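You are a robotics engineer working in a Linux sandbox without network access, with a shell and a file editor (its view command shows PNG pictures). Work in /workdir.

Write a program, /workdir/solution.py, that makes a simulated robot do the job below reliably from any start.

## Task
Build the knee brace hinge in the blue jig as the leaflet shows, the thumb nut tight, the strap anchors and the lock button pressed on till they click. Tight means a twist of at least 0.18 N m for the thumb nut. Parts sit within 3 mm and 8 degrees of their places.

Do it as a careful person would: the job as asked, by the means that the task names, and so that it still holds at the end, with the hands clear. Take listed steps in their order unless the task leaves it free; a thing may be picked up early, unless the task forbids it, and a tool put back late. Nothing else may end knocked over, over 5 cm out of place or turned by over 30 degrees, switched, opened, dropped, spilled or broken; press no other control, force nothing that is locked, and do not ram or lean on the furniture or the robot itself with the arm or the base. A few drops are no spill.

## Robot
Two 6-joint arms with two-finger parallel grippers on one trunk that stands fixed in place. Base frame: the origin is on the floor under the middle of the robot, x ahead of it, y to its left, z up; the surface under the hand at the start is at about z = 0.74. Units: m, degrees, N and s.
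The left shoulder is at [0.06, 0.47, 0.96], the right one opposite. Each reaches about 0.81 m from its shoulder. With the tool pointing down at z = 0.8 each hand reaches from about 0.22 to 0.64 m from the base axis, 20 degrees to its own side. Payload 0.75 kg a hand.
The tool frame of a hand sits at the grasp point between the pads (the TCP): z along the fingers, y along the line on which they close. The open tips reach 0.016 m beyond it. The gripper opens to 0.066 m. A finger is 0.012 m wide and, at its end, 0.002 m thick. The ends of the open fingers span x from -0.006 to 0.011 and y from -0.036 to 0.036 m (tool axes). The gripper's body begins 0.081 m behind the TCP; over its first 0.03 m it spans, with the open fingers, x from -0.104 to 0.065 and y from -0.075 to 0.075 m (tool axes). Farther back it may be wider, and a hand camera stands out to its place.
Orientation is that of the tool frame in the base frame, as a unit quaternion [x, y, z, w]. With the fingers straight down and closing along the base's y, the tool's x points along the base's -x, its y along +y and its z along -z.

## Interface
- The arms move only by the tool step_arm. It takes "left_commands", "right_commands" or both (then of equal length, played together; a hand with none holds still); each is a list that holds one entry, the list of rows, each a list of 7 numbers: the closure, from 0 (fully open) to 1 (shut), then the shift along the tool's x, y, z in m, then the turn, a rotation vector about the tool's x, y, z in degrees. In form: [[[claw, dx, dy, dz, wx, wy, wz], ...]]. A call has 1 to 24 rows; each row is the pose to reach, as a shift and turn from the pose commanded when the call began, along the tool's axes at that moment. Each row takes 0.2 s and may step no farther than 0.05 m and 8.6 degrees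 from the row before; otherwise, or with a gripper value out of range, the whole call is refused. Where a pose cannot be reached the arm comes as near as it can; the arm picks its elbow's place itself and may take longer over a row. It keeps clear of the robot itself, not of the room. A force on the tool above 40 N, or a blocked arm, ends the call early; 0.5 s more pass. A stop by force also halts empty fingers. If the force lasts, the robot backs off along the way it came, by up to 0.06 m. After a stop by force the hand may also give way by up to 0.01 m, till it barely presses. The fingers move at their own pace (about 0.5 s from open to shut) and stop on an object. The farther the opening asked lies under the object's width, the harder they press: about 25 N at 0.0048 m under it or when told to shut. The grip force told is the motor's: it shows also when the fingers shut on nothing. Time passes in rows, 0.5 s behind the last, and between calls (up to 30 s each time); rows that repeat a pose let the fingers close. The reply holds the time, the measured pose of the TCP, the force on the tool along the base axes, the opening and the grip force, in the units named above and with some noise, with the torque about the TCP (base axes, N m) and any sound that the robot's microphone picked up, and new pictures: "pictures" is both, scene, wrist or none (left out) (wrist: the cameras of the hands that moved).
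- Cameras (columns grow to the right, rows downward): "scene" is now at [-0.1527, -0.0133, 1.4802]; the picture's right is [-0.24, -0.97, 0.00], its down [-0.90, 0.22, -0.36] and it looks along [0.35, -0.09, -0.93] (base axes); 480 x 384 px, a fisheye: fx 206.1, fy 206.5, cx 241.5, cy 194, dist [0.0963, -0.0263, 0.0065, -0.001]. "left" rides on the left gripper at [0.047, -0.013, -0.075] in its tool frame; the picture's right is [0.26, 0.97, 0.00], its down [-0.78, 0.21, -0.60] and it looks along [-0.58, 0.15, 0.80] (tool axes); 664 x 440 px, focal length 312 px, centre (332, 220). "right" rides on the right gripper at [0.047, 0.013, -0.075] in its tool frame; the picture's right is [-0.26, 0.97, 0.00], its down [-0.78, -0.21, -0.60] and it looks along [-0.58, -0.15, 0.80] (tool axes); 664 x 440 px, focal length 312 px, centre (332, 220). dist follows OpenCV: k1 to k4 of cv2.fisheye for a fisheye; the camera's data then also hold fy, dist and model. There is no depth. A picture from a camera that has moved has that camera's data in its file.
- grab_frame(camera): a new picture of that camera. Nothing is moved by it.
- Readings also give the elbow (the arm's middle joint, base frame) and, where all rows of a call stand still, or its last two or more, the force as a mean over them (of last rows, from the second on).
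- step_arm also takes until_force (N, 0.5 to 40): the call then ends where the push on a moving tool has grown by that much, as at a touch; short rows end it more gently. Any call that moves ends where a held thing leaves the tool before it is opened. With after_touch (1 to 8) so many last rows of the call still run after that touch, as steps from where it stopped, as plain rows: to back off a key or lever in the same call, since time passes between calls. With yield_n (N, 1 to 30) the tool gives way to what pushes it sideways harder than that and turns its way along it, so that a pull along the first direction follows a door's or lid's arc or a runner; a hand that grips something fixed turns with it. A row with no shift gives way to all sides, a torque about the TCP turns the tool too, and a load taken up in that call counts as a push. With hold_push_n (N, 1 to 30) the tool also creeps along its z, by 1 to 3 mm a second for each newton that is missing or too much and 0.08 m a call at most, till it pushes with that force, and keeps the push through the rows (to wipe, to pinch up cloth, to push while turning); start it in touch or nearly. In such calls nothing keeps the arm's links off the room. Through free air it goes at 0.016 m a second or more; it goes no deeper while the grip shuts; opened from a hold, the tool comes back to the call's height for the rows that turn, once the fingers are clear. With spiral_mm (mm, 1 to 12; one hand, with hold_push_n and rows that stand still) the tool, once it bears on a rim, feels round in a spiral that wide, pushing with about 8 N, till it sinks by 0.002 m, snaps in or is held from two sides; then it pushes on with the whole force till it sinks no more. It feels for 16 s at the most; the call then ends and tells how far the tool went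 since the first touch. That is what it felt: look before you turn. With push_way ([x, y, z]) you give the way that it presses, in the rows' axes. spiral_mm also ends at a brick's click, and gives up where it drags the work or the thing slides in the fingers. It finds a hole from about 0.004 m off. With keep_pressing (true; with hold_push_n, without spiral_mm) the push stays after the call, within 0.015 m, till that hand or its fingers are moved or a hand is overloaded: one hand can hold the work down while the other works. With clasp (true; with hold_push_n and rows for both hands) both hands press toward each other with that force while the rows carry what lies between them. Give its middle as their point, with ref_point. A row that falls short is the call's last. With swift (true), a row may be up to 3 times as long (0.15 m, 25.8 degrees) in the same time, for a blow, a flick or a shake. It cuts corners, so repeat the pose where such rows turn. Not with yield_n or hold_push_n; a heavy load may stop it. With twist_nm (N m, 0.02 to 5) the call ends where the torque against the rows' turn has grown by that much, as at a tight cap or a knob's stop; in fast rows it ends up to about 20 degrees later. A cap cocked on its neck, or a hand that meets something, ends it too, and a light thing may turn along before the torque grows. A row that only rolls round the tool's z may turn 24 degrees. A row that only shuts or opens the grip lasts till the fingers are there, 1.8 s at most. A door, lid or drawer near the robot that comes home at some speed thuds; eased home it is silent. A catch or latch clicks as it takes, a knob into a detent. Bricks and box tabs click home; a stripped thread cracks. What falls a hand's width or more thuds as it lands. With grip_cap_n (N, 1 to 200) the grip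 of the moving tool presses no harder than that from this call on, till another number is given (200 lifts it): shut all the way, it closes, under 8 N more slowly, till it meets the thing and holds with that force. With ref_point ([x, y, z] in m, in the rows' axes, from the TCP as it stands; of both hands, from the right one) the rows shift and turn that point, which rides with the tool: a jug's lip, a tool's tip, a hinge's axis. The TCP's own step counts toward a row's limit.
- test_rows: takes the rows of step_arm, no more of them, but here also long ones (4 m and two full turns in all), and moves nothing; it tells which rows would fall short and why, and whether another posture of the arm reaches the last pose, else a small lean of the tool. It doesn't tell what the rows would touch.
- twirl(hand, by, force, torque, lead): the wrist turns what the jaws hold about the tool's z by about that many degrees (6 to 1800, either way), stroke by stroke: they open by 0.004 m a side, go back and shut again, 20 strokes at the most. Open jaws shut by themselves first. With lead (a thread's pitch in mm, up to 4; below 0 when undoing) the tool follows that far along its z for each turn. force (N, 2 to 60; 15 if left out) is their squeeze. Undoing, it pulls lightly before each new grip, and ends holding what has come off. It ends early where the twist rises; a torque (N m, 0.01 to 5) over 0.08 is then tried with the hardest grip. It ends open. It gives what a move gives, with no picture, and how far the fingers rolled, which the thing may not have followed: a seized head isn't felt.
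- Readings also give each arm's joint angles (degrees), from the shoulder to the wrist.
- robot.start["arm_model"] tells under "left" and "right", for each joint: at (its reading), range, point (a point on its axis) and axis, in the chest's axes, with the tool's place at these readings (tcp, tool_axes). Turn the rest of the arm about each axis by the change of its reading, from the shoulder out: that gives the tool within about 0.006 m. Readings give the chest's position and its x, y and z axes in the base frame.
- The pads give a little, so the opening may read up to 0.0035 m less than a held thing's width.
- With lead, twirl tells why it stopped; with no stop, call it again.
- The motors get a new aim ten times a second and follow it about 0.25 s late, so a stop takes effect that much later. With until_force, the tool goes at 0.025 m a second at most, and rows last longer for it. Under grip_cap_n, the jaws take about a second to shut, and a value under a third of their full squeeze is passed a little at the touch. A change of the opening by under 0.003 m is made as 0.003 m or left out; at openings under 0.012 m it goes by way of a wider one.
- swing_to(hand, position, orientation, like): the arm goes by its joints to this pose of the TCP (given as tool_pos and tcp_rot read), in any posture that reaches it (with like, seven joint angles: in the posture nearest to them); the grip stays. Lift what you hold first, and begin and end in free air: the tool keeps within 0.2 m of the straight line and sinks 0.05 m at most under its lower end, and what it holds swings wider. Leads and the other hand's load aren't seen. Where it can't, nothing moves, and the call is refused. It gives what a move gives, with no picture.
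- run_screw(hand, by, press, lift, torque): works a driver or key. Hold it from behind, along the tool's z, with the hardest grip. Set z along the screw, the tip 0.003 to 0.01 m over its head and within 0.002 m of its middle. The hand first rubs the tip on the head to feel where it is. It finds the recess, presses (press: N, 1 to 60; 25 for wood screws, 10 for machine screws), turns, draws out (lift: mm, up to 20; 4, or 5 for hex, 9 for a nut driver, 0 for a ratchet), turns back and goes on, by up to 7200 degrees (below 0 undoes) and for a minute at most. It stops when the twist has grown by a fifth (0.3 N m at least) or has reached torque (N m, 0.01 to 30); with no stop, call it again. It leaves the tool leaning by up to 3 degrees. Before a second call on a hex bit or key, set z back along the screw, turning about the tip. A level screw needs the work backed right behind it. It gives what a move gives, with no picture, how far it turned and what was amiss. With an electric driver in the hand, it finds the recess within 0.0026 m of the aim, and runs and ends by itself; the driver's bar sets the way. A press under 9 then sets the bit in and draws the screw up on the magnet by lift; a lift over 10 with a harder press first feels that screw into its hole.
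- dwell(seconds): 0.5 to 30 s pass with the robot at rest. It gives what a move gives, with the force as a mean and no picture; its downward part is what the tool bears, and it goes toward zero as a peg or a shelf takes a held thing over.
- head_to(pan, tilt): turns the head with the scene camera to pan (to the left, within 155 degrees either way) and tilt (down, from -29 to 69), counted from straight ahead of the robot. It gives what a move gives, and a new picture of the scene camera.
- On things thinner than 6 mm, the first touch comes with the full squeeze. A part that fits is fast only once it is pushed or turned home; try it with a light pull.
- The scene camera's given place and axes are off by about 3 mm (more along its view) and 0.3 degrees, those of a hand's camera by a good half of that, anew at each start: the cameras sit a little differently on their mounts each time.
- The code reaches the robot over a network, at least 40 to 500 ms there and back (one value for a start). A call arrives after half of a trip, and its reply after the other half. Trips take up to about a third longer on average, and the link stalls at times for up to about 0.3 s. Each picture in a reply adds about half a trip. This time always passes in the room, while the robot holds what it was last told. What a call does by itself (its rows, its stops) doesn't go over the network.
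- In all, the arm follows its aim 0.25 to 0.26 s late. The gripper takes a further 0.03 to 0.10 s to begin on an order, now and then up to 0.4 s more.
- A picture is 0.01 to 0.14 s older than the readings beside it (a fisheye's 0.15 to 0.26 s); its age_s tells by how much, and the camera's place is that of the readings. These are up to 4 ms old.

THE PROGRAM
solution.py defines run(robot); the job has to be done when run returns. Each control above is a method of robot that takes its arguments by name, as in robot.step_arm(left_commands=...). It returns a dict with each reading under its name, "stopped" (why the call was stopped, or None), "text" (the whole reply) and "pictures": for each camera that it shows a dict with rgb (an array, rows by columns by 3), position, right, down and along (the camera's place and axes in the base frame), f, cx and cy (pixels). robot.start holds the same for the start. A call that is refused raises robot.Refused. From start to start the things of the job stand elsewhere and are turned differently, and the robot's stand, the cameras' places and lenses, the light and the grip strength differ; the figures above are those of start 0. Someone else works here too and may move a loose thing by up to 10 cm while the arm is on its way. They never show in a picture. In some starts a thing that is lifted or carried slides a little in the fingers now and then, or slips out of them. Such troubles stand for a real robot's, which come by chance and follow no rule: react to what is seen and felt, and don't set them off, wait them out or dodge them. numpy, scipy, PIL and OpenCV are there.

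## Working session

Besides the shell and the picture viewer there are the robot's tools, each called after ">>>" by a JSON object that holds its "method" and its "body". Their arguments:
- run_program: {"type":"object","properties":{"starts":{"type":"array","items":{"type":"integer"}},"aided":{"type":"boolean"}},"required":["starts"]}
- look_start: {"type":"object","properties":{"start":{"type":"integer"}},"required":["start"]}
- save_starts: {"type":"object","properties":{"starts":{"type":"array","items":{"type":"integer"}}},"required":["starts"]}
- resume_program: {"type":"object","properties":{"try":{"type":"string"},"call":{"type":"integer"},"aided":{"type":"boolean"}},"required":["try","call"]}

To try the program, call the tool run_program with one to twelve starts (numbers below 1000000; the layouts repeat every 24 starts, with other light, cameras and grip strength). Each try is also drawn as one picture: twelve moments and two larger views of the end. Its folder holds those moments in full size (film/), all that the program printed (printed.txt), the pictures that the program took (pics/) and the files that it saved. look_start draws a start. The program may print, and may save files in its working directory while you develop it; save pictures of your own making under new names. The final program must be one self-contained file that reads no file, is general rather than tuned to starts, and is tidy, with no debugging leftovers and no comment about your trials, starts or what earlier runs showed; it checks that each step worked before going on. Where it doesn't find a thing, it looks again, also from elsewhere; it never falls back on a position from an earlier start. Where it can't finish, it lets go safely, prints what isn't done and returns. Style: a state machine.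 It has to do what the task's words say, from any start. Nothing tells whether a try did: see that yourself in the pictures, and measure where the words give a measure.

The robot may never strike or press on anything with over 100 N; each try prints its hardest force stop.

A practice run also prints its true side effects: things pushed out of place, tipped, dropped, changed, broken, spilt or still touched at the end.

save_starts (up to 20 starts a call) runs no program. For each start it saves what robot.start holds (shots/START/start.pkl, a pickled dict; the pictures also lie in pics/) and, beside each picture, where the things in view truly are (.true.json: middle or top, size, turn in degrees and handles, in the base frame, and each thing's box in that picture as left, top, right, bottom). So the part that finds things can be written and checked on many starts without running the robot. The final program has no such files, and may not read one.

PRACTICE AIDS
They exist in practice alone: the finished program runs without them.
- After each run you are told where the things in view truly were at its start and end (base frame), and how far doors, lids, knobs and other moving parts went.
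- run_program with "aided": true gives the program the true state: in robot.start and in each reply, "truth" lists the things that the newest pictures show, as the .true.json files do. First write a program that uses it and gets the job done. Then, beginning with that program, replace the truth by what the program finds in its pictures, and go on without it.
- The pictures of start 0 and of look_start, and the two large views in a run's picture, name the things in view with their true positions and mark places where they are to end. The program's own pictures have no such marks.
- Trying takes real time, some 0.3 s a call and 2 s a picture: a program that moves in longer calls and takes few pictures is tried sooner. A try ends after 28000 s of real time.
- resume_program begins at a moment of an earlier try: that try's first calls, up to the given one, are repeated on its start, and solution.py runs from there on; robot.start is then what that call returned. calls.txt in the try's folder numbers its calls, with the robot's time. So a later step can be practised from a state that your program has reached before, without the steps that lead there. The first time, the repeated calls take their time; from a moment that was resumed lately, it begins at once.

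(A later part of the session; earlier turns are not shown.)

```bash
cd /workdir; cat dev/ins.py; cat /tmp/t1.py; cat dev/z_dev.py; cat dev/lg.sh; cat dev/build.py
```

```text
"""ins.py run... : every insertion attempt"""
import sys,re,glob,pickle,numpy as np,collections
from scipy.spatial.transform import Rotation
np.set_printoptions(suppress=True,precision=1,linewidth=200)
KEY={'pad':'knee pad','hub':'hinge hub','washer':'washer','plate':'angle plate','nut':'thumb nut','button':'lock button','anchor':'strap anchor','cuff':'padded cuff','thigh bar':'thigh bar','calf bar':'calf bar','green pin':'green stop','red pin':'red stop'}
SEARCH=((0, 0), (-0.5, 0), (-1.8, 0), (1.3, 0), (-0.3, 1.4), (-0.3, -1.4), (-3, 0), (0, 0))
def things(r,name):
    T=r.get('truth'); T=T.get('things',T) if isinstance(T,dict) else T
    return [t for t in T or [] if KEY[name] in t['name']]
def attempts(run):
    C={n:r for n,_,_,r in pickle.load(open(f'/workdir/runs/{run}/calls.pkl','rb'))}
    out=[];cur=[];state=None;prev=''
    for l in open(f'/workdir/runs/{run}/log.txt'):
        m=re.match(r'\[\s*(\d+)\s+([\d.]+)\] (.*)',l)
        if not m: continue
        n,s=int(m[1]),m[3]
        miss=re.search(r'miss \[(.*?)\] \[(.*?)\] F \[(.*?)\]',s)
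        if miss: mm,rot,F=(np.array(g.split(),float) for g in miss.groups())
        if s.startswith('== '):
            state=s.split()[1]; step=int(s.split()[3])
            if state=='place': k=0
            if state=='next_step': 
                for a in cur: a['final']=final
                out+=cur; cur=[]
        elif s.startswith('plan'): p=s.split(); i=p.index('cost'); name=' '.join(p[1:i-1]); hand=p[i-1]
        elif state=='place' and s.startswith(('  glide','  hover')):
            g=(n,mm,F,rot); prev='g'
            if s.startswith('  hover'): hov=mm
        elif state=='place' and s.startswith('  sink') and prev=='g':
            r=C[g[0]]; R=Rotation.from_quat(r[hand+'_tcp_rot']).as_matrix(); h=np.arctan2(-R[1,0],-R[0,0]); T=things(r,name)
            t=min(T,key=lambda t:np.linalg.norm(np.subtract(t['centre'],r[hand+'_tool_pos']))) if T else None
            cur.append(dict(run=run,step=step,name=name,hand=hand,k=k,n=g[0],miss=g[1],rot=g[3],hover=hov,h=h,true=t,stages=[],sinks=[mm])); k+=1; prev='s'
        elif state=='place' and s.startswith('  sink'): cur[-1]['sinks'].append(mm)
        elif state=='place' and s.startswith('  entered') and cur: cur[-1]['stages'].append((float(s.split()[1]),float(s.split()[3])))
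        elif s.startswith('sits'):
            T=things(C[n],name); final=min(T,key=lambda t:np.linalg.norm(np.subtract(t['centre'],C[max(m for m in C if m<n and hand+'_tool_pos' in C[m])][hand+'_tool_pos'])*[1,1,0.3]+[0,0,0])) if T else None
    for a in out:
        a['ok1']=a['stages'][0][1]<a['stages'][0][0]+2.8; a['ok']=all(b<h+2.8 for h,b in a['stages'])
        if a['true'] and a['final']:
            d=np.subtract(a['true']['centre'],a['final']['centre'])*1000; c,s=np.cos(a['h']),np.sin(a['h']); a['off']=np.array([c*d[0]+s*d[1],-s*d[0]+c*d[1]]); a['xy']=d[:2]
        else: a['off']=np.array([np.nan]*2)
        a['aim']=a['miss'][:2]+SEARCH[a['k']]
    return out
if __name__=='__main__':
    A=[a for run in sys.argv[1:] for a in attempts(run)]
    for name in KEY:
        B=[a for a in A if a['name']==name and np.linalg.norm(a['off'])<6]
        if not B: continue
        bias=np.array([a['off']-a['aim'] for a in B])
        print(f"{name:10s} n{len(B):3d} first ok {np.mean([a['ok'] for a in B if a['k']==0]):.2f} all ok {np.mean([a['ok'] for a in B]):.2f} true-believed",bias.mean(0),'sd',bias.std(0))
        for key in ('aim','off'):
            print('      ',key,'  '.join(f"{x:+.1f}:{sum(a['ok1'] for a in B if round(a[key][0]*2)/2==x)}/{sum(1 for a in B if round(a[key][0]*2)/2==x)}" for x in np.arange(-3,3.1,.5) if any(round(a[key][0]*2)/2==x for a in B)))
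import sys; sys.path.insert(0,'/workdir/dev')
from ins import *
A=[a for s in range(10) for a in attempts(f'026_start{s}')]
for a in A:
    if a['name']==sys.argv[1]: print(a['run'][-1],a['step'],a['k'],f"@{a['n']}",f"h{np.degrees(a['h']):.0f}",'hov',a['hover'][:2],'aim',a['aim'],'rot',a['rot'],'off',a['off'],'yaw',a['true'] and (a['true']['yaw'],a['true']['tilt']),a['stages'],'end',a['sinks'][-1],'OK' if a['ok'] else '')


# ======== DEV ONLY
import pickle, io, os, time, traceback
DEV = dict(calls=[], n=0, shot=None, im=None, t=0.0, cpu=time.process_time(), out=None)
np.set_printoptions(suppress=True, linewidth=200)

def say(text):
    if DEV['out'] is None: DEV['out'] = open('log.txt', 'w')
    DEV['out'].write(f"[{DEV['n']:3d} {DEV['t']:6.1f}] {text}\n"); DEV['out'].flush()

class Recorder:
    def __init__(s, robot): s.robot = robot; s.start = robot.start; s.Refused = robot.Refused
    def __getattr__(s, name):
        def call(**kw):
            reply = getattr(s.robot, name)(**kw); DEV['n'] += 1; DEV['t'] = reply.get('t', DEV['t'])
            if reply.get('truth'): DEV['truth'] = reply['truth']
            slim = dict(reply); slim['pictures'] = {c: {k: v for k, v in p.items() if k != 'rgb'} for c, p in reply.get('pictures', {}).items()}
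            DEV['calls'].append((DEV['n'], name, kw, slim))
            extra = [l for l in reply['text'].split('\n') if l and not l.startswith(('t:', 'left', 'right', 'chest', 'head pan', 'truth', 'pictures', 'stops so far')) and name != 'grab_frame']
            if extra or reply.get('stopped'): say(f"    ! {name} {reply.get('stopped')} {extra}"[:400])
            return reply
        return call

class Pk(pickle.Pickler):
    def persistent_id(s, o):
        if isinstance(o, Recorder): return 'robot'
        if isinstance(o, type) and globals().get(o.__name__) is o: return 'class:' + o.__name__
        if type(o).__name__ == 'Kind': return next(('kind:' + n for n, k in KINDS.items() if k is o), None)
    def reducer_override(s, o):
        if not isinstance(o, type) and globals().get(type(o).__name__) is type(o) and not isinstance(o, tuple):
            return object.__new__(type(o)).__reduce_ex__(1)[:2] + (o.__dict__,)
        if isinstance(o, tuple) and hasattr(o, '_fields'): return type(o), tuple(o)
        return NotImplemented

def load_snapshot(path, robot):
    class Up(pickle.Unpickler):
        def persistent_load(s, i):
            return robot if i == 'robot' else KINDS[i[5:]] if i.startswith('kind:') else globals()[i[6:]]
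    return Up(open(path, 'rb')).load()

def flush_overlay():
    if DEV['im'] is not None: cv2.imwrite(f"ov/{DEV['imn']:03d}.jpg", DEV['im'][::-1, ::-1], [1, 88]); DEV['im'] = None

def LOG(text, shot=None, arm=None, thing=None, fit=None, job=None, state=None, goal=None, point=None):
    if job is not None:
        flush_overlay(); os.makedirs('snap', exist_ok=True)
        with open(f"snap/{DEV['n']:03d}_{state.__name__}.pkl", 'wb') as f: Pk(f).dump((job, state.__name__, DEV['n']))
        if state.__name__ == 'next_step': pickle.dump(DEV['calls'], open('calls.pkl', 'wb'))
        say(f"== {state.__name__} step {len(job.placed)} cpu {time.process_time() - DEV['cpu']:.0f} at {time.strftime('%H:%M:%S')}")
        if len(job.placed) >= DEV.get('stop', 99) or DEV['t'] > DEV.get('tmax', 2300): raise StopIteration
        return
    if goal is not None:
        p = GRIP_POINT if point is None else point; T = arm.tool.world(); way = -goal[:2, 0] / norm(goal[:2, 0]); R = np.array([[*way, 0], [-way[1], way[0], 0], [0, 0, 1]])
        text = f"  {text}: miss {(R @ (apply(T, p) - apply(goal, p)) / MM).round(1)} {(R @ gap(T, goal)[3:] / DEG).round(1)} F {(R @ arm.reply[arm.hand + '_force']).round(0)} open {arm.opening / MM:.1f}"
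    if shot is not None:
        os.makedirs('ov', exist_ok=True)
        if shot is not DEV['shot']:
            flush_overlay(); DEV.update(shot=shot, imn=DEV['n'], im=np.clip(shot.image[..., ::-1] * 215, 0, 255).astype(np.uint8).copy())
        if DEV['im'] is not None:
            th = [(thing.kind.solids, fit.place)] + [(s, inverse(arm.camera.local) @ p) for s, p in arm.fingers()] + [([prism('table', oblong(3000, 3000), 900, 910, False)], np.eye(4))]
            e = Sketch(shot, th).edges(5); col = (0, 200, 0) if thing.name in ('jig', 'tray') else (0, 0, 255)
            for p in shot.project(apply(fit.place, e.point)): cv2.circle(DEV['im'], tuple(np.rint(p * 16).astype(int).tolist()), 8, col, -1, cv2.LINE_AA, 4)
        place, cov = thing.belief.expect(arm.camera, thing); Rw = arm.camera.world()[:3, :3]
        text += f" d {(both_halves(Rw) @ gap(fit.place, place) / ([MM] * 3 + [DEG] * 3)).round(1)} s {thing.belief.surprise(arm.camera, thing, fit):.0f}"
        T = DEV.get('truth'); T = T.get('things', T) if isinstance(T, dict) else T
        if T and thing.name not in ('jig', 'tray'):
            W = arm.camera.world() @ fit.place; near = [t for t in T if thing.name.split()[0] in t['name'] and norm(np.subtract(t['centre'], W[:3, 3])) < 0.13]
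            if near:
                t = min(near, key=lambda t: norm(np.subtract(t['centre'], W[:3, 3])))
                text += f" | seen {(W[:3, 3] / MM).round(1)} true {t['centre'][:2]} foot {t['foot_top_z'][0]} yaw {t['yaw']} tilt {t['tilt']}"
    say(text)

def run(robot):
    robot = Recorder(robot); DEV.update(CONFIG)
    try:
        if DEV.get('snap') and robot.start['t'] > 5:
            job, state, DEV['n'] = load_snapshot(DEV['snap'], robot); state = getattr(job, DEV.get('state', state))
        else:
            job = Job(robot); state = job.start
        job.run(state)
    except StopIteration: pass
    except Exception:
        say(traceback.format_exc()); print(traceback.format_exc()[-600:])
    flush_overlay(); pickle.dump(DEV['calls'], open('calls.pkl', 'wb'))
    print('placed', len(job.placed), 't', DEV['t'], 'calls', DEV['n'], 'cpu', round(time.process_time() - DEV['cpu']))
#!/bin/bash
# lg.sh run from to [width]: log lines between two call numbers
awk -v a=$2 -v b=$3 '{n=substr($0,2); sub(/^ +/,"",n); n=n+0; if(n>=a&&n<=b) print}' /workdir/runs/$1/log.txt | grep -v "  ? \| jig \| tray \|None \['stops so" | sed 's/  */ /g' | cut -c1-${4:-190}
"""build.py [final | key=value ...]"""
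import sys,glob,re
src=''.join(open(f).read() for f in sorted(glob.glob('/workdir/src/[a-y]_*.py')))
if sys.argv[1:]==['final']:
    src=re.sub(r'(?m)^\s*LOG\(.*\n','',src); assert 'LOG' not in src
else:
    cfg={k:(int(v) if v.lstrip('-').isdigit() else v) for k,v in (a.split('=') for a in sys.argv[1:])}
    src+=open('/workdir/dev/z_dev.py').read()+f'\nCONFIG = {cfg!r}\n'
    if 'extra' in cfg: src+=open(cfg['extra']).read()
compile(src,'solution.py','exec'); open('/workdir/solution.py','w').write(src); print(len(src.splitlines()),'lines')
```

```bash
cd /workdir; python3 /tmp/t1.py washer | cut -c1-200 | head -80
```

```text
0 6 0 @240 h-44 hov [0.4 2.9] aim [ 0.5 -1.2] rot [-0.4 -0.4  0.3] off [ 0.7 -2.1] yaw (-59.0, 0) [(34.0, 39.1)] end [ 3.  -1.6  5.1] 
0 6 1 @252 h-44 hov [3.9 2.5] aim [-0.8 -0.4] rot [-0.2 -0.2  0.3] off [-0.  -1.4] yaw (-60.0, 2) [(34.0, 34.3), (6.0, 5.9)] end [-1.4 -0.3 -0.3] OK
0 8 0 @318 h-44 hov [-2.8  2.4] aim [ 0.6 -0.3] rot [ 0.  -0.2  0. ] off [ 2.1 -0.7] yaw (-106.0, 0) [(27.0, 32.5)] end [ 2.9 -0.3  5.8] 
0 8 1 @342 h-45 hov [-0.7  3.5] aim [-0.4 -0.2] rot [ 0.2 -0.4  0.1] off [-0.7 -0.7] yaw (-106.0, 1) [(27.0, 32.4)] end [ 2.3 -0.5  5.8] 
0 8 2 @365 h-45 hov [2.4 1.7] aim [-1.3  2.3] rot [ 0.2 -0.1  0.2] off [-1.4  1.4] yaw (-108.0, 0) [(27.0, 32.4)] end [2.3 1.8 5.8] 
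0 8 3 @378 h-45 hov [-1.3  3.9] aim [1.1 0.4] rot [ 0.2  0.1 -0.4] off [0. 0.] yaw (-108.0, 1) [(27.0, 32.1)] end [3.  0.2 5.3] 
0 8 4 @391 h-44 hov [-0.9  3. ] aim [-0.4  1.7] rot [0.2 0.2 0.3] off [-2.1  0.7] yaw (-107.0, 1) [(27.0, 27.1), (6.0, 7.4)] end [ 2.7 -0.8  0.7] OK
0 10 0 @694 h-45 hov [2.  2.9] aim [ 3.2 -0.3] rot [-0.1 -0.9  0.2] off [ 5.7 -0. ] yaw (-42.0, 1) [(20.0, 25.4)] end [ 4.8 -0.7  5.3] 
0 10 1 @720 h-44 hov [0.6 0.9] aim [2.2 0.2] rot [-0.1 -0.4 -0.2] off [ 4.2 -0.1] yaw (-43.0, 1) [(20.0, 25.2)] end [ 4.9 -0.2  5.4] 
0 10 2 @731 h-45 hov [3.3 1.9] aim [-1.8  0.5] rot [ 0.5  0.3 -0.7] off [0. 0.] yaw (-43.0, 2) [(20.0, 19.2), (7.0, 6.7)] end [ 0.2 -0.4  0. ] OK
1 6 0 @222 h-45 hov [2. 2.] aim [-0.4  0.4] rot [0.  0.3 0.3] off [0.  1.4] yaw (-50.0, 1) [(34.0, 34.9), (6.0, 5.9)] end [-0.6 -0.5  0.2] OK
1 8 0 @288 h-45 hov [0.3 1.1] aim [ 0.1 -0.1] rot [ 0.2 -0.1  0.2] off [1.4 0. ] yaw (-50.0, 0) [(27.0, 32.5)] end [ 1.6 -0.3  5.6] 
1 8 1 @300 h-45 hov [1.5 2.6] aim [-0.7 -0.2] rot [0.4 0.  0.1] off [ 1.4 -0. ] yaw (-51.0, 2) [(27.0, 28.0), (6.0, 6.0)] end [-0.3 -0.5 -0.3] OK
1 10 0 @379 h-45 hov [0.3 3.3] aim [0.1 0.6] rot [0.2 0.1 0.1] off [0.7 0.7] yaw (-43.0, 1) [(20.0, 18.2), (6.0, 6.3)] end [-0.4  0.1  0. ] OK
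2 6 0 @190 h-38 hov [ 1.4 -2.4] aim [0.1 0. ] rot [-0.   0.1 -0.2] off [0. 0.] yaw (-63.0, 1) [(34.0, 38.5)] end [1.4 0.3 3.6] 
2 6 1 @201 h-37 hov [ 2.4 -1.1] aim [-0.3 -0.5] rot [-0.3 -0.1  0.2] off [-0.2 -1.4] yaw (-63.0, 2) [(34.0, 36.4), (6.0, 5.5)] end [-0.2  0.8  2. ] OK
2 8 0 @258 h-37 hov [ 1. -3.] aim [-0.1 -0.2] rot [-0.1  0.  -0.2] off [-0.8 -0.6] yaw (-107.0, 0) [(27.0, 25.9), (6.0, 7.1)] end [ 0.2 -0.   0.4] OK
2 10 0 @559 h-38 hov [ 2.2 -0.2] aim [0.  0.1] rot [-0.  -0.2  0.2] off [0. 0.] yaw (-106.0, 0) [(20.0, 25.7)] end [1.5 0.1 5.3] 
2 10 1 @572 h-38 hov [ 1.5 -1.5] aim [0.1 0. ] rot [-0.3 -0.   0.1] off [ 0.6 -0.8] yaw (-107.0, 0) [(20.0, 21.1), (6.0, 7.3)] end [-0.4  0.3  0.8] OK
3 6 0 @207 h-36 hov [ 1.7 -0.2] aim [0.3 0.2] rot [-0.1 -0.2  0.2] off [ 0.6 -0.8] yaw (-65.0, 1) [(34.0, 34.4), (6.0, 7.3)] end [-0.7  0.   0.9] OK
3 8 0 @263 h-38 hov [ 1.1 -3.1] aim [ 0.  -0.5] rot [ 0.   0.5 -0.4] off [ 0.6 -0.8] yaw (-107.0, 0) [(27.0, 24.9), (6.0, 7.7)] end [-0.2  0.4  0.4] OK
3 10 0 @346 h-37 hov [ 1.7 -1.3] aim [-0.3  0. ] rot [-0.1  0.2 -0.1] off [ 1.4 -0.2] yaw (-114.0, 0) [(20.0, 18.5), (6.0, 5.2)] end [-0.7  0.5 -0.9] OK
4 6 0 @221 h-45 hov [1.6 3.4] aim [0.1 0.7] rot [ 0.2 -0.   0.1] off [2.1 0.7] yaw (-58.0, 0) [(34.0, 39.5)] end [1.4 0.  5.6] 
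4 6 1 @237 h-45 hov [3.3 2.1] aim [-0.8 -0.3] rot [0.  0.1 0.1] off [ 1.4 -0. ] yaw (-59.0, 0) [(34.0, 34.6), (6.0, 6.4)] end [-1.4 -0.3  0.3] OK
4 8 0 @291 h-45 hov [2.5 1.8] aim [ 0.  -0.1] rot [-0.2 -0.1  0.1] off [1.4 0. ] yaw (-106.0, 1) [(27.0, 27.6), (6.0, 7.1)] end [-1.  -0.1  0.3] OK
4 10 0 @374 h-45 hov [1.5 1.5] aim [0.1 0.3] rot [ 0.  -0.2  0. ] off [1.4 1.4] yaw (-106.0, 0) [(20.0, 25.6)] end [1.3 0.1 5.4] 
4 10 1 @389 h-45 hov [0.4 1.7] aim [-1.1 -0.2] rot [0.2 0.  0.1] off [0. 0.] yaw (-107.0, 0) [(20.0, 17.3), (6.0, 5.3)] end [-0.8 -0.5 -0.7] OK
5 6 0 @206 h-41 hov [ 1.6 -1.3] aim [-0.1  0.3] rot [-0.1 -0.1 -0.1] off [0.1 1.4] yaw (-62.0, 0) [(34.0, 32.5), (6.0, 5.8)] end [-1.   0.2 -0.3] OK
5 8 0 @265 h-40 hov [ 1.2 -2.3] aim [0.1 0.2] rot [-0.1  0.1 -0.2] off [ 2.8 -0.2] yaw (-107.0, 0) [(27.0, 25.6), (6.0, 6.4)] end [-1.7  0.3  0.3] OK
5 10 0 @344 h-41 hov [ 1.9 -0.4] aim [0.2 0. ] rot [ 0.  -0.  -0.2] off [ 2.1 -0.9] yaw (-107.0, 0) [(20.0, 25.6)] end [ 1.8 -0.2  5.7] 
5 10 1 @357 h-41 hov [ 0.4 -0.2] aim [-0.2  0. ] rot [-0.1  0.1 -0.2] off [ 2.1 -0.9] yaw (-107.0, 0) [(20.0, 11.8), (6.0, 5.8)] end [-1.5  0.5 -0.2] OK
6 6 0 @192 h-35 hov [ 0.8 -2.9] aim [-0.1  0.2] rot [ 0.   0.  -0.1] off [ 0.6 -0.8] yaw (-60.0, 0) [(34.0, 34.2), (6.0, 5.8)] end [-1.4  0.6 -0.6] OK
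6 8 0 @246 h-35 hov [ 1.8 -2. ] aim [ 0.  -0.3] rot [-0.   0.1 -0.2] off [ 1.1 -1.6] yaw (-106.0, 0) [(27.0, 27.2), (6.0, 6.9)] end [-0.2  0.1  0. ] OK
6 10 0 @370 h-34 hov [ 2.1 -1.4] aim [ 0.1 -0.2] rot [0.2 0.  0.1] off [ 1.4 -0.3] yaw (-138.0, 0) [(20.0, 24.2)] end [ 1.3 -0.1  4. ] 
6 10 1 @381 h-32 hov [-1.1 -1.8] aim [-0.6  0. ] rot [ 0.3  0.5 -0.1] off [0. 0.] yaw (-140.0, 1) [(20.0, 20.8), (6.0, 6.2)] end [0.5 0.1 1. ] OK
8 6 0 @239 h-38 hov [ 3.1 -0. ] aim [ 0.4 -0.3] rot [ 0.1  0.4 -0.1] off [2.2 0.4] yaw (-60.0, 2) [(34.0, 40.2)] end [ 1.6 -0.4  6.2] 
8 6 1 @263 h-37 hov [1.7 3. ] aim [-0.1 -0.1] rot [0.1 0.1 0.1] off [2.2 0.4] yaw (-60.0, 0) [(34.0, 39.4)] end [ 1.4 -0.7  4.9] 
8 6 2 @274 h-36 hov [1.3 2.1] aim [-1.8 -0.1] rot [0.3 0.1 0.1] off [0. 0.] yaw (-61.0, 1) [(34.0, 35.8), (6.0, 7.3)] end [-0.6 -0.6  1.8] OK
8 8 0 @341 h-38 hov [2.1 0.1] aim [-0.1 -0.1] rot [ 0.1 -0.1  0.1] off [0.8 0.6] yaw (-107.0, 0) [(27.0, 26.1), (6.0, 5.9)] end [-0.1 -0.3 -0.8] OK
8 10 0 @424 h-39 hov [1.7 0.9] aim [ 0.1 -0.1] rot [-0.2 -0.2  0.1] off [0. 0.] yaw (-73.0, 2) [(20.0, 24.6)] end [ 1.  -0.3  4.4] 
8 10 1 @437 h-42 hov [ 2.2 -0.4] aim [-0.4 -0.5] rot [ 0. -0. -0.] off [0. 0.] yaw (-72.0, 0) [(20.0, 20.1), (6.0, 6.5)] end [ 0.3 -0.2  0.2] OK
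9 6 0 @202 h-41 hov [1.4 1.7] aim [-0.3  0.5] rot [-0.1  0.2  0.1] off [0. 0.] yaw (-65.0, 1) [(34.0, 35.1), (6.0, 7.1)] end [-0.6 -0.1  0.8] OK
9 8 0 @258 h-41 hov [1.8 0.6] aim [0.2 0.3] rot [ 0.2 -0.5  0. ] off [2.3 2. ] yaw (-59.0, 0) [(27.0, 27.3), (6.0, 6.3)] end [-0.9  0.2  0.3] OK
```

```bash
cd /workdir; python3 dev/ins.py 026_start{0..9}; python3 /tmp/t1.py "calf bar" | cut -c1-200
```

```text
pad        n 10 first ok 1.00 all ok 1.00 true-believed [ 0.2 -0.3] sd [0.7 0.5]
       aim -1.0:1/1  +0.0:5/5  +0.5:4/4
       off +0.0:7/7  +0.5:1/1  +1.0:1/1  +2.0:1/1
hub        n 11 first ok 0.90 all ok 0.91 true-believed [-0.1 -0.6] sd [0.5 0.5]
       aim -0.5:3/3  +0.0:6/7  +0.5:1/1
       off -1.0:1/2  -0.5:1/1  +0.0:6/6  +0.5:2/2
washer     n 43 first ok 0.54 all ok 0.60 true-believed [ 0.9 -0.1] sd [1.  0.7]
       aim -2.0:2/2  -1.5:0/1  -1.0:3/3  -0.5:8/9  +0.0:12/21  +0.5:1/4  +1.0:0/1  +2.0:0/1  +3.0:0/1
       off -2.0:1/1  -1.5:0/1  -1.0:1/1  -0.5:0/1  +0.0:10/14  +0.5:5/6  +1.0:2/2  +1.5:4/7  +2.0:1/6  +2.5:1/1  +3.0:1/1
plate      n  8 first ok 1.00 all ok 1.00 true-believed [-0.3 -0. ] sd [1.  0.8]
       aim -0.5:1/1  +0.0:4/4  +0.5:2/2  +1.0:1/1
       off -1.5:2/2  -0.5:1/1  +0.0:2/2  +0.5:2/2  +1.5:1/1
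nut        n 10 first ok 0.75 all ok 0.80 true-believed [ 0.1 -0.2] sd [0.6 0.4]
       aim -1.0:1/1  -0.5:1/1  +0.0:5/7  +0.5:1/1
       off -1.5:1/1  -1.0:1/1  -0.5:1/1  +0.0:3/4  +0.5:2/2  +1.0:0/1
button     n 10 first ok 0.71 all ok 0.70 true-believed [0.3 0.9] sd [0.3 0.5]
       aim -1.5:1/1  -1.0:1/1  -0.5:1/2  +0.0:3/5  +0.5:1/1
       off -1.0:2/2  +0.0:3/6  +1.0:2/2
anchor     n 24 first ok 0.90 all ok 0.92 true-believed [0.6 0.2] sd [0.5 0.6]
       aim -1.5:1/1  -1.0:1/1  -0.5:4/5  +0.0:10/11  +0.5:5/5  +1.0:1/1
       off +0.0:11/12  +1.0:11/12
cuff       n 44 first ok 0.90 all ok 0.91 true-believed [-0.5  0. ] sd [0.8 0.7]
       aim -1.5:1/1  -1.0:6/6  -0.5:8/8  +0.0:18/20  +0.5:6/8  +1.0:1/1
       off -2.0:8/9  -1.0:11/13  -0.5:3/3  +0.0:13/14  +0.5:1/1  +1.0:4/4
thigh bar  n  9 first ok 1.00 all ok 1.00 true-believed [-0.1  0.8] sd [0.5 0.5]
       aim -0.5:1/1  +0.0:6/6  +0.5:2/2
       off -1.0:2/2  +0.0:6/6  +1.0:1/1
calf bar   n 42 first ok 0.08 all ok 0.24 true-believed [-0.1  0.3] sd [0.9 0.8]
       aim -3.0:0/1  -2.0:4/4  -1.5:2/4  -1.0:4/5  -0.5:7/12  +0.0:3/9  +0.5:1/2  +1.0:0/2  +1.5:0/1  +2.0:0/1
       off -3.0:0/2  -2.0:3/4  -1.5:1/1  -1.0:11/14  +0.0:4/12  +1.0:2/6  +3.0:0/1
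green pin  n  9 first ok 0.88 all ok 0.89 true-believed [0.2 0.2] sd [0.5 0.7]
       aim -0.5:5/5  +0.0:2/2  +0.5:1/1  +1.0:0/1
       off -1.5:1/1  -0.5:1/1  +0.0:3/3  +0.5:2/2  +1.0:1/1  +1.5:0/1
red pin    n  8 first ok 1.00 all ok 1.00 true-believed [-0.   0.9] sd [0.6 0.5]
       aim -0.5:3/3  +0.0:3/3  +0.5:2/2
       off -1.0:1/1  -0.5:3/3  +0.0:1/1  +0.5:2/2  +1.5:1/1
0 9 0 @422 h95 hov [-1.7 -0.6] aim [ 0.7 -0.4] rot [-0.1  0.  -0.1] off [ 1.  -0.1] yaw (-91.0, 0) [(24.0, 30.7)] end [ 1.8 -0.8  0.9] 
0 9 1 @434 h95 hov [-2.6  2.1] aim [-0.7  0.3] rot [ 0.1  0.  -0.1] off [-0.8  2.1] yaw (-91.0, 0) [(24.0, 24.6), (2.0, 7.8)] end [ 1.7 -1.2  2.3] 
0 9 2 @449 h94 hov [-1.5  2.3] aim [-1.6  0.4] rot [-0.1  0.2  0.1] off [-2.9  1.2] yaw (-91.0, 1) [(24.0, 29.7)] end [ 2.1 -2.   5. ] 
0 9 3 @470 h93 hov [-0.2  1.9] aim [1.8 0.6] rot [ 0.2  0.3 -0.2] off [0.1 2. ] yaw (-91.0, 1) [(24.0, 29.5)] end [ 2.2 -0.6  0.7] 
0 9 4 @494 h93 hov [-1.6  3. ] aim [0.3 1.9] rot [-0.   0.  -0.1] off [-0.8  3.1] yaw (-91.0, 0) [(24.0, 24.4), (2.0, 7.0)] end [ 1.8 -2.7  1.6] 
0 9 5 @515 h93 hov [-1.2  1.9] aim [-0.4 -1.8] rot [ 0.  0. -0.] off [-1.  -0.9] yaw (-91.0, 0) [(24.0, 29.5)] end [ 1.9 -2.1  5. ] 
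0 9 6 @533 h93 hov [-1.5  2.4] aim [-3.2 -0.2] rot [0.  0.  0.4] off [-4.   0.2] yaw (-90.0, 1) [(24.0, 30.0)] end [ 1.5 -3.5  5.8] 
0 9 7 @552 h93 hov [-1.8  1.5] aim [-0.3 -0.2] rot [0.1 0.  0.2] off [-2.   0.1] yaw (-91.0, 0) [(24.0, 29.8)] end [ 1.7 -3.   3.8] 
0 9 0 @580 h95 hov [-0.9 -1.5] aim [-0.1 -0.5] rot [-0.1 -0.  -0.3] off [0.1 1. ] yaw (-91.0, 0) [(24.0, 29.5)] end [ 0.6 -0.   0.9] 
0 9 1 @601 h94 hov [-1.2  2.2] aim [-1.   0.2] rot [ 0.2 -0.  -0.2] off [-0.9  1.1] yaw (-91.0, 0) [(24.0, 29.8)] end [ 0.7 -0.8  5.1] 
0 9 2 @611 h94 hov [-0.9  3. ] aim [-1.6  0. ] rot [ 0.1  0.1 -0.2] off [-2.8  2.2] yaw (-91.0, 0) [(24.0, 30.2)] end [ 1.8 -1.8  3.6] 
0 9 3 @634 h95 hov [-1.   1.7] aim [ 0.9 -0.5] rot [-0.2  0.2  0.1] off [ 0. -0.] yaw (-91.0, 0) [(24.0, 29.9)] end [ 1.4 -2.7  4.5] 
0 9 4 @653 h94 hov [-0.4  1.8] aim [0.1 1.9] rot [ 0.1 -0.1  0.1] off [-0.8  2.1] yaw (-91.0, 0) [(24.0, 24.2), (2.0, 3.3)] end [ 0.8 -2.3  1. ] OK
1 9 0 @335 h82 hov [-2.8  0.3] aim [-0.4 -0.1] rot [-0.1 -0.4  0. ] off [-1.  -0.1] yaw (-89.0, 1) [(24.0, 23.8), (3.0, 2.0)] end [ 1.5  0.8 -1. ] OK
2 9 0 @285 h82 hov [-3.6  0.8] aim [-0.2 -0.5] rot [-0.2  0.1 -0. ] off [0. 0.] yaw (-89.0, 1) [(24.0, 29.7)] end [ 1.5 -0.8  4.5] 
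2 9 1 @297 h83 hov [-3.   0.5] aim [-0.4  0.1] rot [ 0.1 -0.2  0.1] off [0. 0.] yaw (-89.0, 0) [(24.0, 25.0), (3.0, 16.4)] end [ 2.7 -1.4 14.1] 
2 9 2 @311 h83 hov [-2.3  0.8] aim [-2.2 -0.3] rot [ 0.2  0.1 -0.1] off [-2.  -0.3] yaw (-89.0, 0) [(24.0, 23.6), (3.0, 13.0)] end [ 2.4 -1.7  9.9] 
2 9 3 @335 h82 hov [-2.4  2.2] aim [ 1.4 -0.4] rot [-0.1 -0.  -0.2] off [1.  0.1] yaw (-89.0, 1) [(24.0, 31.1)] end [ 1.4 -1.6  4.2] 
2 9 4 @348 h82 hov [-2.5  1.8] aim [-0.6  0.9] rot [-0.1  0.2 -0. ] off [-0.1  1. ] yaw (-89.0, 0) [(24.0, 27.6)] end [ 0.8 -1.8  0.3] 
2 9 5 @364 h82 hov [-2.   1.3] aim [-0.8 -1.1] rot [-0.1  0.3  0.1] off [-0.9 -1.1] yaw (-89.0, 0) [(24.0, 24.0), (3.0, 16.1)] end [ 1.3 -1.  12.6] 
2 9 6 @379 h82 hov [-3.   1.8] aim [-3.3 -0.4] rot [ 0.1 -0.2 -0.1] off [-4.  -0.5] yaw (-89.0, 0) [(24.0, 30.2)] end [ 1.4 -1.   0.9] 
2 9 7 @390 h82 hov [-2.4  1.3] aim [-0.2  0.3] rot [-0.1  0.1  0.1] off [-1.  -0.1] yaw (-89.0, 1) [(24.0, 23.7), (3.0, 13.6)] end [ 2.1 -2.4 12. ] 
2 9 0 @432 h84 hov [-3.1 -1.4] aim [ 0.2 -0.7] rot [-0.8  0.1  0.1] off [ 0.1 -1. ] yaw (-89.0, 1) [(24.0, 23.1), (2.0, 9.7)] end [ 1.2 -1.5 12. ] 
2 9 1 @446 h83 hov [-2.5 -0.4] aim [-0.3 -0.3] rot [-0.4  0.   0.1] off [ 0.1 -1. ] yaw (-89.0, 0) [(24.0, 24.3), (2.0, 10.3)] end [ 1.4 -1.  12.1] 
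2 9 2 @481 h82 hov [-1.   1.5] aim [-1.9 -2. ] rot [-0.3 -0.1  0. ] off [-1.7 -2.2] yaw (-89.0, 0) [(24.0, 16.8), (2.0, 2.1)] end [ 1.5 -0.9  3.7] OK
2 9 0 @520 h80 hov [-3.3  1.1] aim [0. 0.] rot [-0.   0.2 -0.1] off [-1.  -0.2] yaw (-89.0, 1) [(24.0, 30.8)] end [ 1.2 -1.4  2.8] 
2 9 1 @534 h80 hov [-2.5  0.6] aim [-0.5 -0.2] rot [-0.3  0.1  0. ] off [-1.  -0.2] yaw (-89.0, 1) [(24.0, 25.0), (0.0, 2.0)] end [1.3 0.  1. ] OK
3 9 0 @296 h93 hov [-0.6  2.2] aim [ 0.1 -0.2] rot [-0.  -0.2 -0.9] off [0.1 2. ] yaw (-89.0, 0) [(24.0, 29.7)] end [ 1.1 -1.1  1. ] 
3 9 1 @320 h92 hov [-3.9  1.1] aim [-0.9  0. ] rot [-0.2  0.1 -0. ] off [-1.  0.] yaw (-89.0, 0) [(24.0, 23.9), (2.0, 2.4)] end [ 0.7 -0.8  0.3] OK
4 9 0 @316 h90 hov [-1.7  1.7] aim [0.2 0.3] rot [-0.2 -0.1  0.2] off [3. 0.] yaw (-90.0, 1) [(24.0, 30.8)] end [ 1.8 -1.9  3.3] 
4 9 1 @334 h89 hov [-3.3  1. ] aim [-0.8 -0.5] rot [-0.2  0.2 -0. ] off [1. 0.] yaw (-90.0, 1) [(24.0, 23.9), (3.0, 15.5)] end [ 1.1 -1.4 10.6] 
4 9 2 @348 h89 hov [-3.3  1.3] aim [-2.2  0.3] rot [-0.2  0.  -0. ] off [-1.  1.] yaw (-90.0, 1) [(24.0, 24.3), (3.0, 3.7)] end [ 1.2 -1.2  0.2] OK
5 9 0 @292 h90 hov [-1.4 -2.1] aim [-0.2 -0.1] rot [-0.   0.1 -0.2] off [0. 0.] yaw (-90.0, 0) [(24.0, 30.1)] end [ 1.1 -0.2  0.8] 
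5 9 1 @316 h90 hov [-1.7  1. ] aim [-1.6  0.7] rot [ 0.  -0.  -0.1] off [-2.  1.] yaw (-90.0, 0) [(24.0, 22.0), (3.0, 5.1)] end [ 0.2 -0.1  0.7] OK
6 9 0 @279 h89 hov [-3.5  0.3] aim [-0.3 -0.2] rot [-0.   0.  -0.2] off [-0.  1.] yaw (-90.0, 0) [(24.0, 30.0)] end [ 0.6 -0.4  1.1] 
6 9 1 @305 h89 hov [-2.4  3.7] aim [-1.2 -0.3] rot [ 0.3 -0.1 -0. ] off [-1.  1.] yaw (-90.0, 0) [(24.0, 24.5), (4.0, 16.3)] end [ 0.8 -1.8 11.1] 
6 9 2 @343 h90 hov [-2.8  1.5] aim [-1.9  0.4] rot [ 0.2 -0.1  0.2] off [-2.  1.] yaw (-90.0, 0) [(24.0, 24.9), (4.0, 5.0)] end [ 1.2 -1.6  0.6] OK
8 9 0 @383 h93 hov [-0.   3.8] aim [1.1 1.6] rot [ 0.1 -0.1  0.3] off [ 1. -0.] yaw (-89.0, 0) [(24.0, 30.8)] end [1.9 0.8 1.9] 
8 9 1 @399 h92 hov [-0.8  1.1] aim [-0.3  0.3] rot [-0.   0.2  0.2] off [ 0. -0.] yaw (-89.0, 1) [(24.0, 23.3), (2.0, 4.2)] end [0.1 1.1 0.8] OK
9 9 0 @284 h92 hov [-0.8 -1.3] aim [-0.3 -0.1] rot [-0.1 -0.2  0. ] off [ 1. -1.] yaw (-90.0, 0) [(24.0, 23.9), (3.0, 16.5)] end [ 0.3 -1.2 12.8] 
9 9 1 @307 h92 hov [-0.1 -0.2] aim [-0.3 -0.3] rot [-0.   0.3  0.1] off [ 0.9 -2. ] yaw (-90.0, 1) [(24.0, 29.4)] end [ 0.9 -0.9  1.5] 
9 9 2 @319 h92 hov [ 0.3 -0.8] aim [-1.5  0.2] rot [-0.2 -0.1 -0.3] off [-1.  0.] yaw (-90.0, 2) [(24.0, 18.5), (3.0, 4.6)] end [0.6 0.6 1. ] OK
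```

```bash
cd /workdir; python3 /tmp/t1.py "nut" | cut -c1-200;  python3 /tmp/t1.py "thigh bar" | cut -c1-200; python3 /tmp/t1.py "button" | cut -c1-200; python3 /tmp/t1.py "plate" | cut -c1-200
```

```text
0 14 0 @872 h51 hov [-1.8 -2.3] aim [-0.1  0.3] rot [ 0.   0.1 -0. ] off [0.8 0.6] yaw (-121.0, 1) [(0.0, 7.0)] end [2.6 0.5 6.4] 
0 14 1 @887 h49 hov [ 0.9 -2.5] aim [-0.9 -0.4] rot [-0.2  0.4 -0.2] off [-0.8 -0.7] yaw (-118.0, 1) [(0.0, 0.2)] end [-0.3 -0.2  0.1] OK
1 14 0 @529 h32 hov [2.6 1.5] aim [-0.1  0.2] rot [0.1 0.4 0.4] off [-0.5 -0.8] yaw (-60.0, 0) [(0.0, -0.1)] end [-0.3 -0.  -0.2] OK
2 14 0 @685 h37 hov [-0.9  2.8] aim [-0.1 -0.2] rot [ 0.1  0.3 -0.1] off [-1.4 -0.2] yaw (-63.0, 1) [(0.0, 0.9)] end [ 0.4 -0.3  0.4] OK
3 14 0 @465 h46 hov [1.6 1.1] aim [0.4 0.1] rot [ 0.1 -0.2  0.4] off [0.7 0.7] yaw (-91.0, 1) [(0.0, 0.3)] end [-0.7  0.   0.1] OK
4 14 0 @497 h49 hov [1.3 1.7] aim [0.1 0.2] rot [-0.1  0.2 -0.5] off [0. 0.] yaw (-64.0, 1) [(0.0, 0.8)] end [-0.3 -0.3  0.4] OK
5 14 0 @484 h44 hov [ 2.2 -1.9] aim [-0.1  0.5] rot [-0.   0.1 -0.1] off [0. 0.] yaw (-118.0, 1) [(0.0, 0.1)] end [-0.6  0.3 -0.2] OK
6 14 0 @502 h46 hov [2.8 4.3] aim [-0.1  0. ] rot [-0.  -0.   0.2] off [0. 0.] yaw (-62.0, 1) [(0.0, -0.0)] end [ 0.2 -0.4 -0.2] OK
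8 14 0 @575 h47 hov [1.1 0.5] aim [-0.2  0.1] rot [-0.2  0.1 -0.1] off [0. 0.] yaw (26.0, 1) [(0.0, 6.2)] end [ 1.4 -0.1  5.9] 
8 14 1 @592 h47 hov [ 2.  -0.6] aim [-0.4 -0.2] rot [ 0.1  0.1 -0.2] off [ 0.7 -0.7] yaw (26.0, 0) [(0.0, 0.6)] end [-0.1  0.  -0.1] OK
0 7 0 @279 h-92 hov [-1.7  2.3] aim [0.1 0. ] rot [-0.1  0.1  0. ] off [-0.  0.] yaw (-90.0, 0) [(31.0, 31.3), (0.0, 0.3)] end [-0.2 -0.2 -0.1] OK
1 7 0 @250 h-93 hov [-1.5  4.1] aim [0.2 0.2] rot [ 0.1 -0.2  0.2] off [-0.1  2. ] yaw (-90.0, 0) [(31.0, 29.7), (0.0, 0.9)] end [0.8 0.1 0.4] OK
2 7 0 @232 h-88 hov [-1.7  1.8] aim [-0.4  0. ] rot [ 0.1 -0.1  0.1] off [0. 1.] yaw (-90.0, 0) [(31.0, 30.3), (1.0, 1.9)] end [ 0.5 -2.   0.3] OK
3 7 0 @232 h-88 hov [-0.8  2.8] aim [-0.2 -0.2] rot [ 0.3 -0.2 -0.2] off [-1.  1.] yaw (-90.0, 0) [(31.0, 31.4), (0.0, 1.4)] end [ 0.8 -2.8  0.6] OK
4 7 0 @264 h-95 hov [2.3 2.1] aim [ 0.2 -0.1] rot [ 0.1  0.  -0. ] off [-0.  0.] yaw (-90.0, 1) [(31.0, 28.6), (0.0, 0.9)] end [-0.2  0.1 -0. ] OK
5 7 0 @240 h-92 hov [-2.6  2.7] aim [-0.2  0.2] rot [-0.4  0.  -0.1] off [-0.  1.] yaw (-90.0, 0) [(31.0, 31.2), (1.0, 1.2)] end [ 0.6 -2.5 -0.6] OK
6 7 0 @218 h-87 hov [1.9 1. ] aim [ 0.3 -0.1] rot [ 0.   0.1 -0.1] off [1.1 0.9] yaw (-90.0, 0) [(31.0, 30.5), (1.0, 1.2)] end [-0.2 -1.6 -0.7] OK
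8 7 0 @311 h-88 hov [-1.6  0.2] aim [-0.2  0.1] rot [-0.1  0.  -0.1] off [-1.  1.] yaw (-90.0, 1) [(31.0, 30.3), (0.0, 0.9)] end [ 1.1 -1.1  0.3] OK
9 7 0 @234 h-90 hov [2.  1.9] aim [ 0.3 -0.5] rot [-0.3  0.   0.1] off [0. 0.] yaw (-90.0, 0) [(31.0, 28.2), (1.0, 0.6)] end [-0.9 -0.3 -1.5] OK
0 15 0 @1105 h-4 hov [-2.8  2.8] aim [-0.1  0.2] rot [ 0.  -0.1  0.1] off [0. 0.] yaw (90.0, 0) [(0.0, 0.8)] end [0.7 0.1 0.6] OK
1 15 0 @734 h-5 hov [-2.6  0. ] aim [-0.2 -0.1] rot [ 0.1  0.2 -0.4] off [-0.1  1. ] yaw (90.0, 0) [(0.0, 3.1)] end [ 0.9 -0.5  3. ] 
1 15 1 @746 h-4 hov [-2.2 -0.7] aim [-1.1 -0.1] rot [-0.2  0.1  0.1] off [-1.1  0.9] yaw (90.0, 0) [(0.0, 0.4)] end [0.  0.2 0.4] OK
2 15 0 @881 h1 hov [-2.8  0.1] aim [-0.1  0.2] rot [ 0.  -0.  -0.2] off [0. 1.] yaw (90.0, 0) [(0.0, -0.4)] end [ 0.1  0.  -0.3] OK
3 15 0 @675 h2 hov [-1.4 -0.4] aim [-0.6  0.1] rot [ 0.5 -0.8 -0. ] off [0. 1.] yaw (90.0, 1) [(0.0, 5.1)] end [ 1.3 -1.2  4.9] 
3 15 1 @699 h2 hov [-1.9 -1.5] aim [ 0.  -0.6] rot [ 0.1  0.2 -0.4] off [0. 1.] yaw (90.0, 0) [(0.0, 5.8)] end [ 2.  -1.7  5.6] 
3 15 2 @716 h2 hov [-1.5 -0.5] aim [-1.4 -0.2] rot [ 0.1  0.  -0.1] off [-1.  1.] yaw (90.0, 0) [(0.0, -0.3)] end [ 1.9 -0.6 -0.5] OK
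4 15 0 @719 h-6 hov [-1.3  0.6] aim [-0.5  0.6] rot [ 0.4 -0.1 -0.8] off [-0.1  1. ] yaw (89.0, 1) [(0.0, -0.4)] end [ 0.4  0.1 -0.3] OK
5 15 0 @693 h-1 hov [-3.   0.2] aim [0.5 0.5] rot [0.1 0.1 0.2] off [1. 1.] yaw (-90.0, 0) [(0.0, -0.0)] end [ 0.2  0.4 -0.1] OK
6 15 0 @701 h4 hov [-1.6  1.4] aim [ 0.1 -0.2] rot [0.  0.2 0.1] off [1.1 0.9] yaw (90.0, 0) [(0.0, -0.3)] end [ 0.6 -0.6 -0.4] OK
0 11 0 @777 h66 hov [ 0.1 -0.6] aim [0.8 0.4] rot [-0.3 -0.9 -0. ] off [0. 0.] yaw (-90.0, 1) [(17.0, 17.7), (0.0, -0.3)] end [-0.1  0.5 -0.3] OK
1 11 0 @418 h55 hov [-0.7  1.3] aim [0.5 0.6] rot [0.1 0.2 0.1] off [-0.3  2.2] yaw (-90.0, 0) [(17.0, 17.0), (0.0, -0.0)] end [ 0.8 -0.9  0.3] OK
2 11 0 @599 h49 hov [ 1.8 -2.9] aim [-0.3 -0.3] rot [ 0.  -0.   0.6] off [ 0.7 -0.8] yaw (-90.0, 0) [(17.0, 16.7), (0.0, -0.1)] end [-0.4  0.9  0.1] OK
3 11 0 @379 h60 hov [-1.2 -2.4] aim [ 0.1 -0.4] rot [-0.1 -0.6 -0.2] off [ 0.5 -0.9] yaw (-90.0, 0) [(17.0, 17.0), (0.0, -0.5)] end [-0.4  0.7 -0.6] OK
4 11 0 @415 h59 hov [-1.4 -2.1] aim [-0.1  0.1] rot [0.3 0.1 0.2] off [-1.4  0.3] yaw (-91.0, 0) [(17.0, 16.4), (0.0, 0.3)] end [ 1.1 -0.4  0.3] OK
5 11 0 @396 h60 hov [1.1 0.1] aim [0.1 0.7] rot [0.1 0.1 0.1] off [ 1.4 -0.4] yaw (-91.0, 0) [(17.0, 14.5), (0.0, 0.1)] end [-0.4  1.4  0.2] OK
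6 11 0 @411 h61 hov [-2.8 -0.4] aim [0.2 0. ] rot [-0.   0.1 -0.1] off [0. 0.] yaw (-90.0, 0) [(17.0, 18.0), (0.0, 0.1)] end [0.4 0.3 0.3] OK
8 11 0 @466 h61 hov [-2.7 -0.5] aim [0.4 0. ] rot [0.4 0.2 0.3] off [-1.4  0.4] yaw (-88.0, 1) [(17.0, 17.4), (0.0, -0.4)] end [ 1.1 -1.1 -0.5] OK
```

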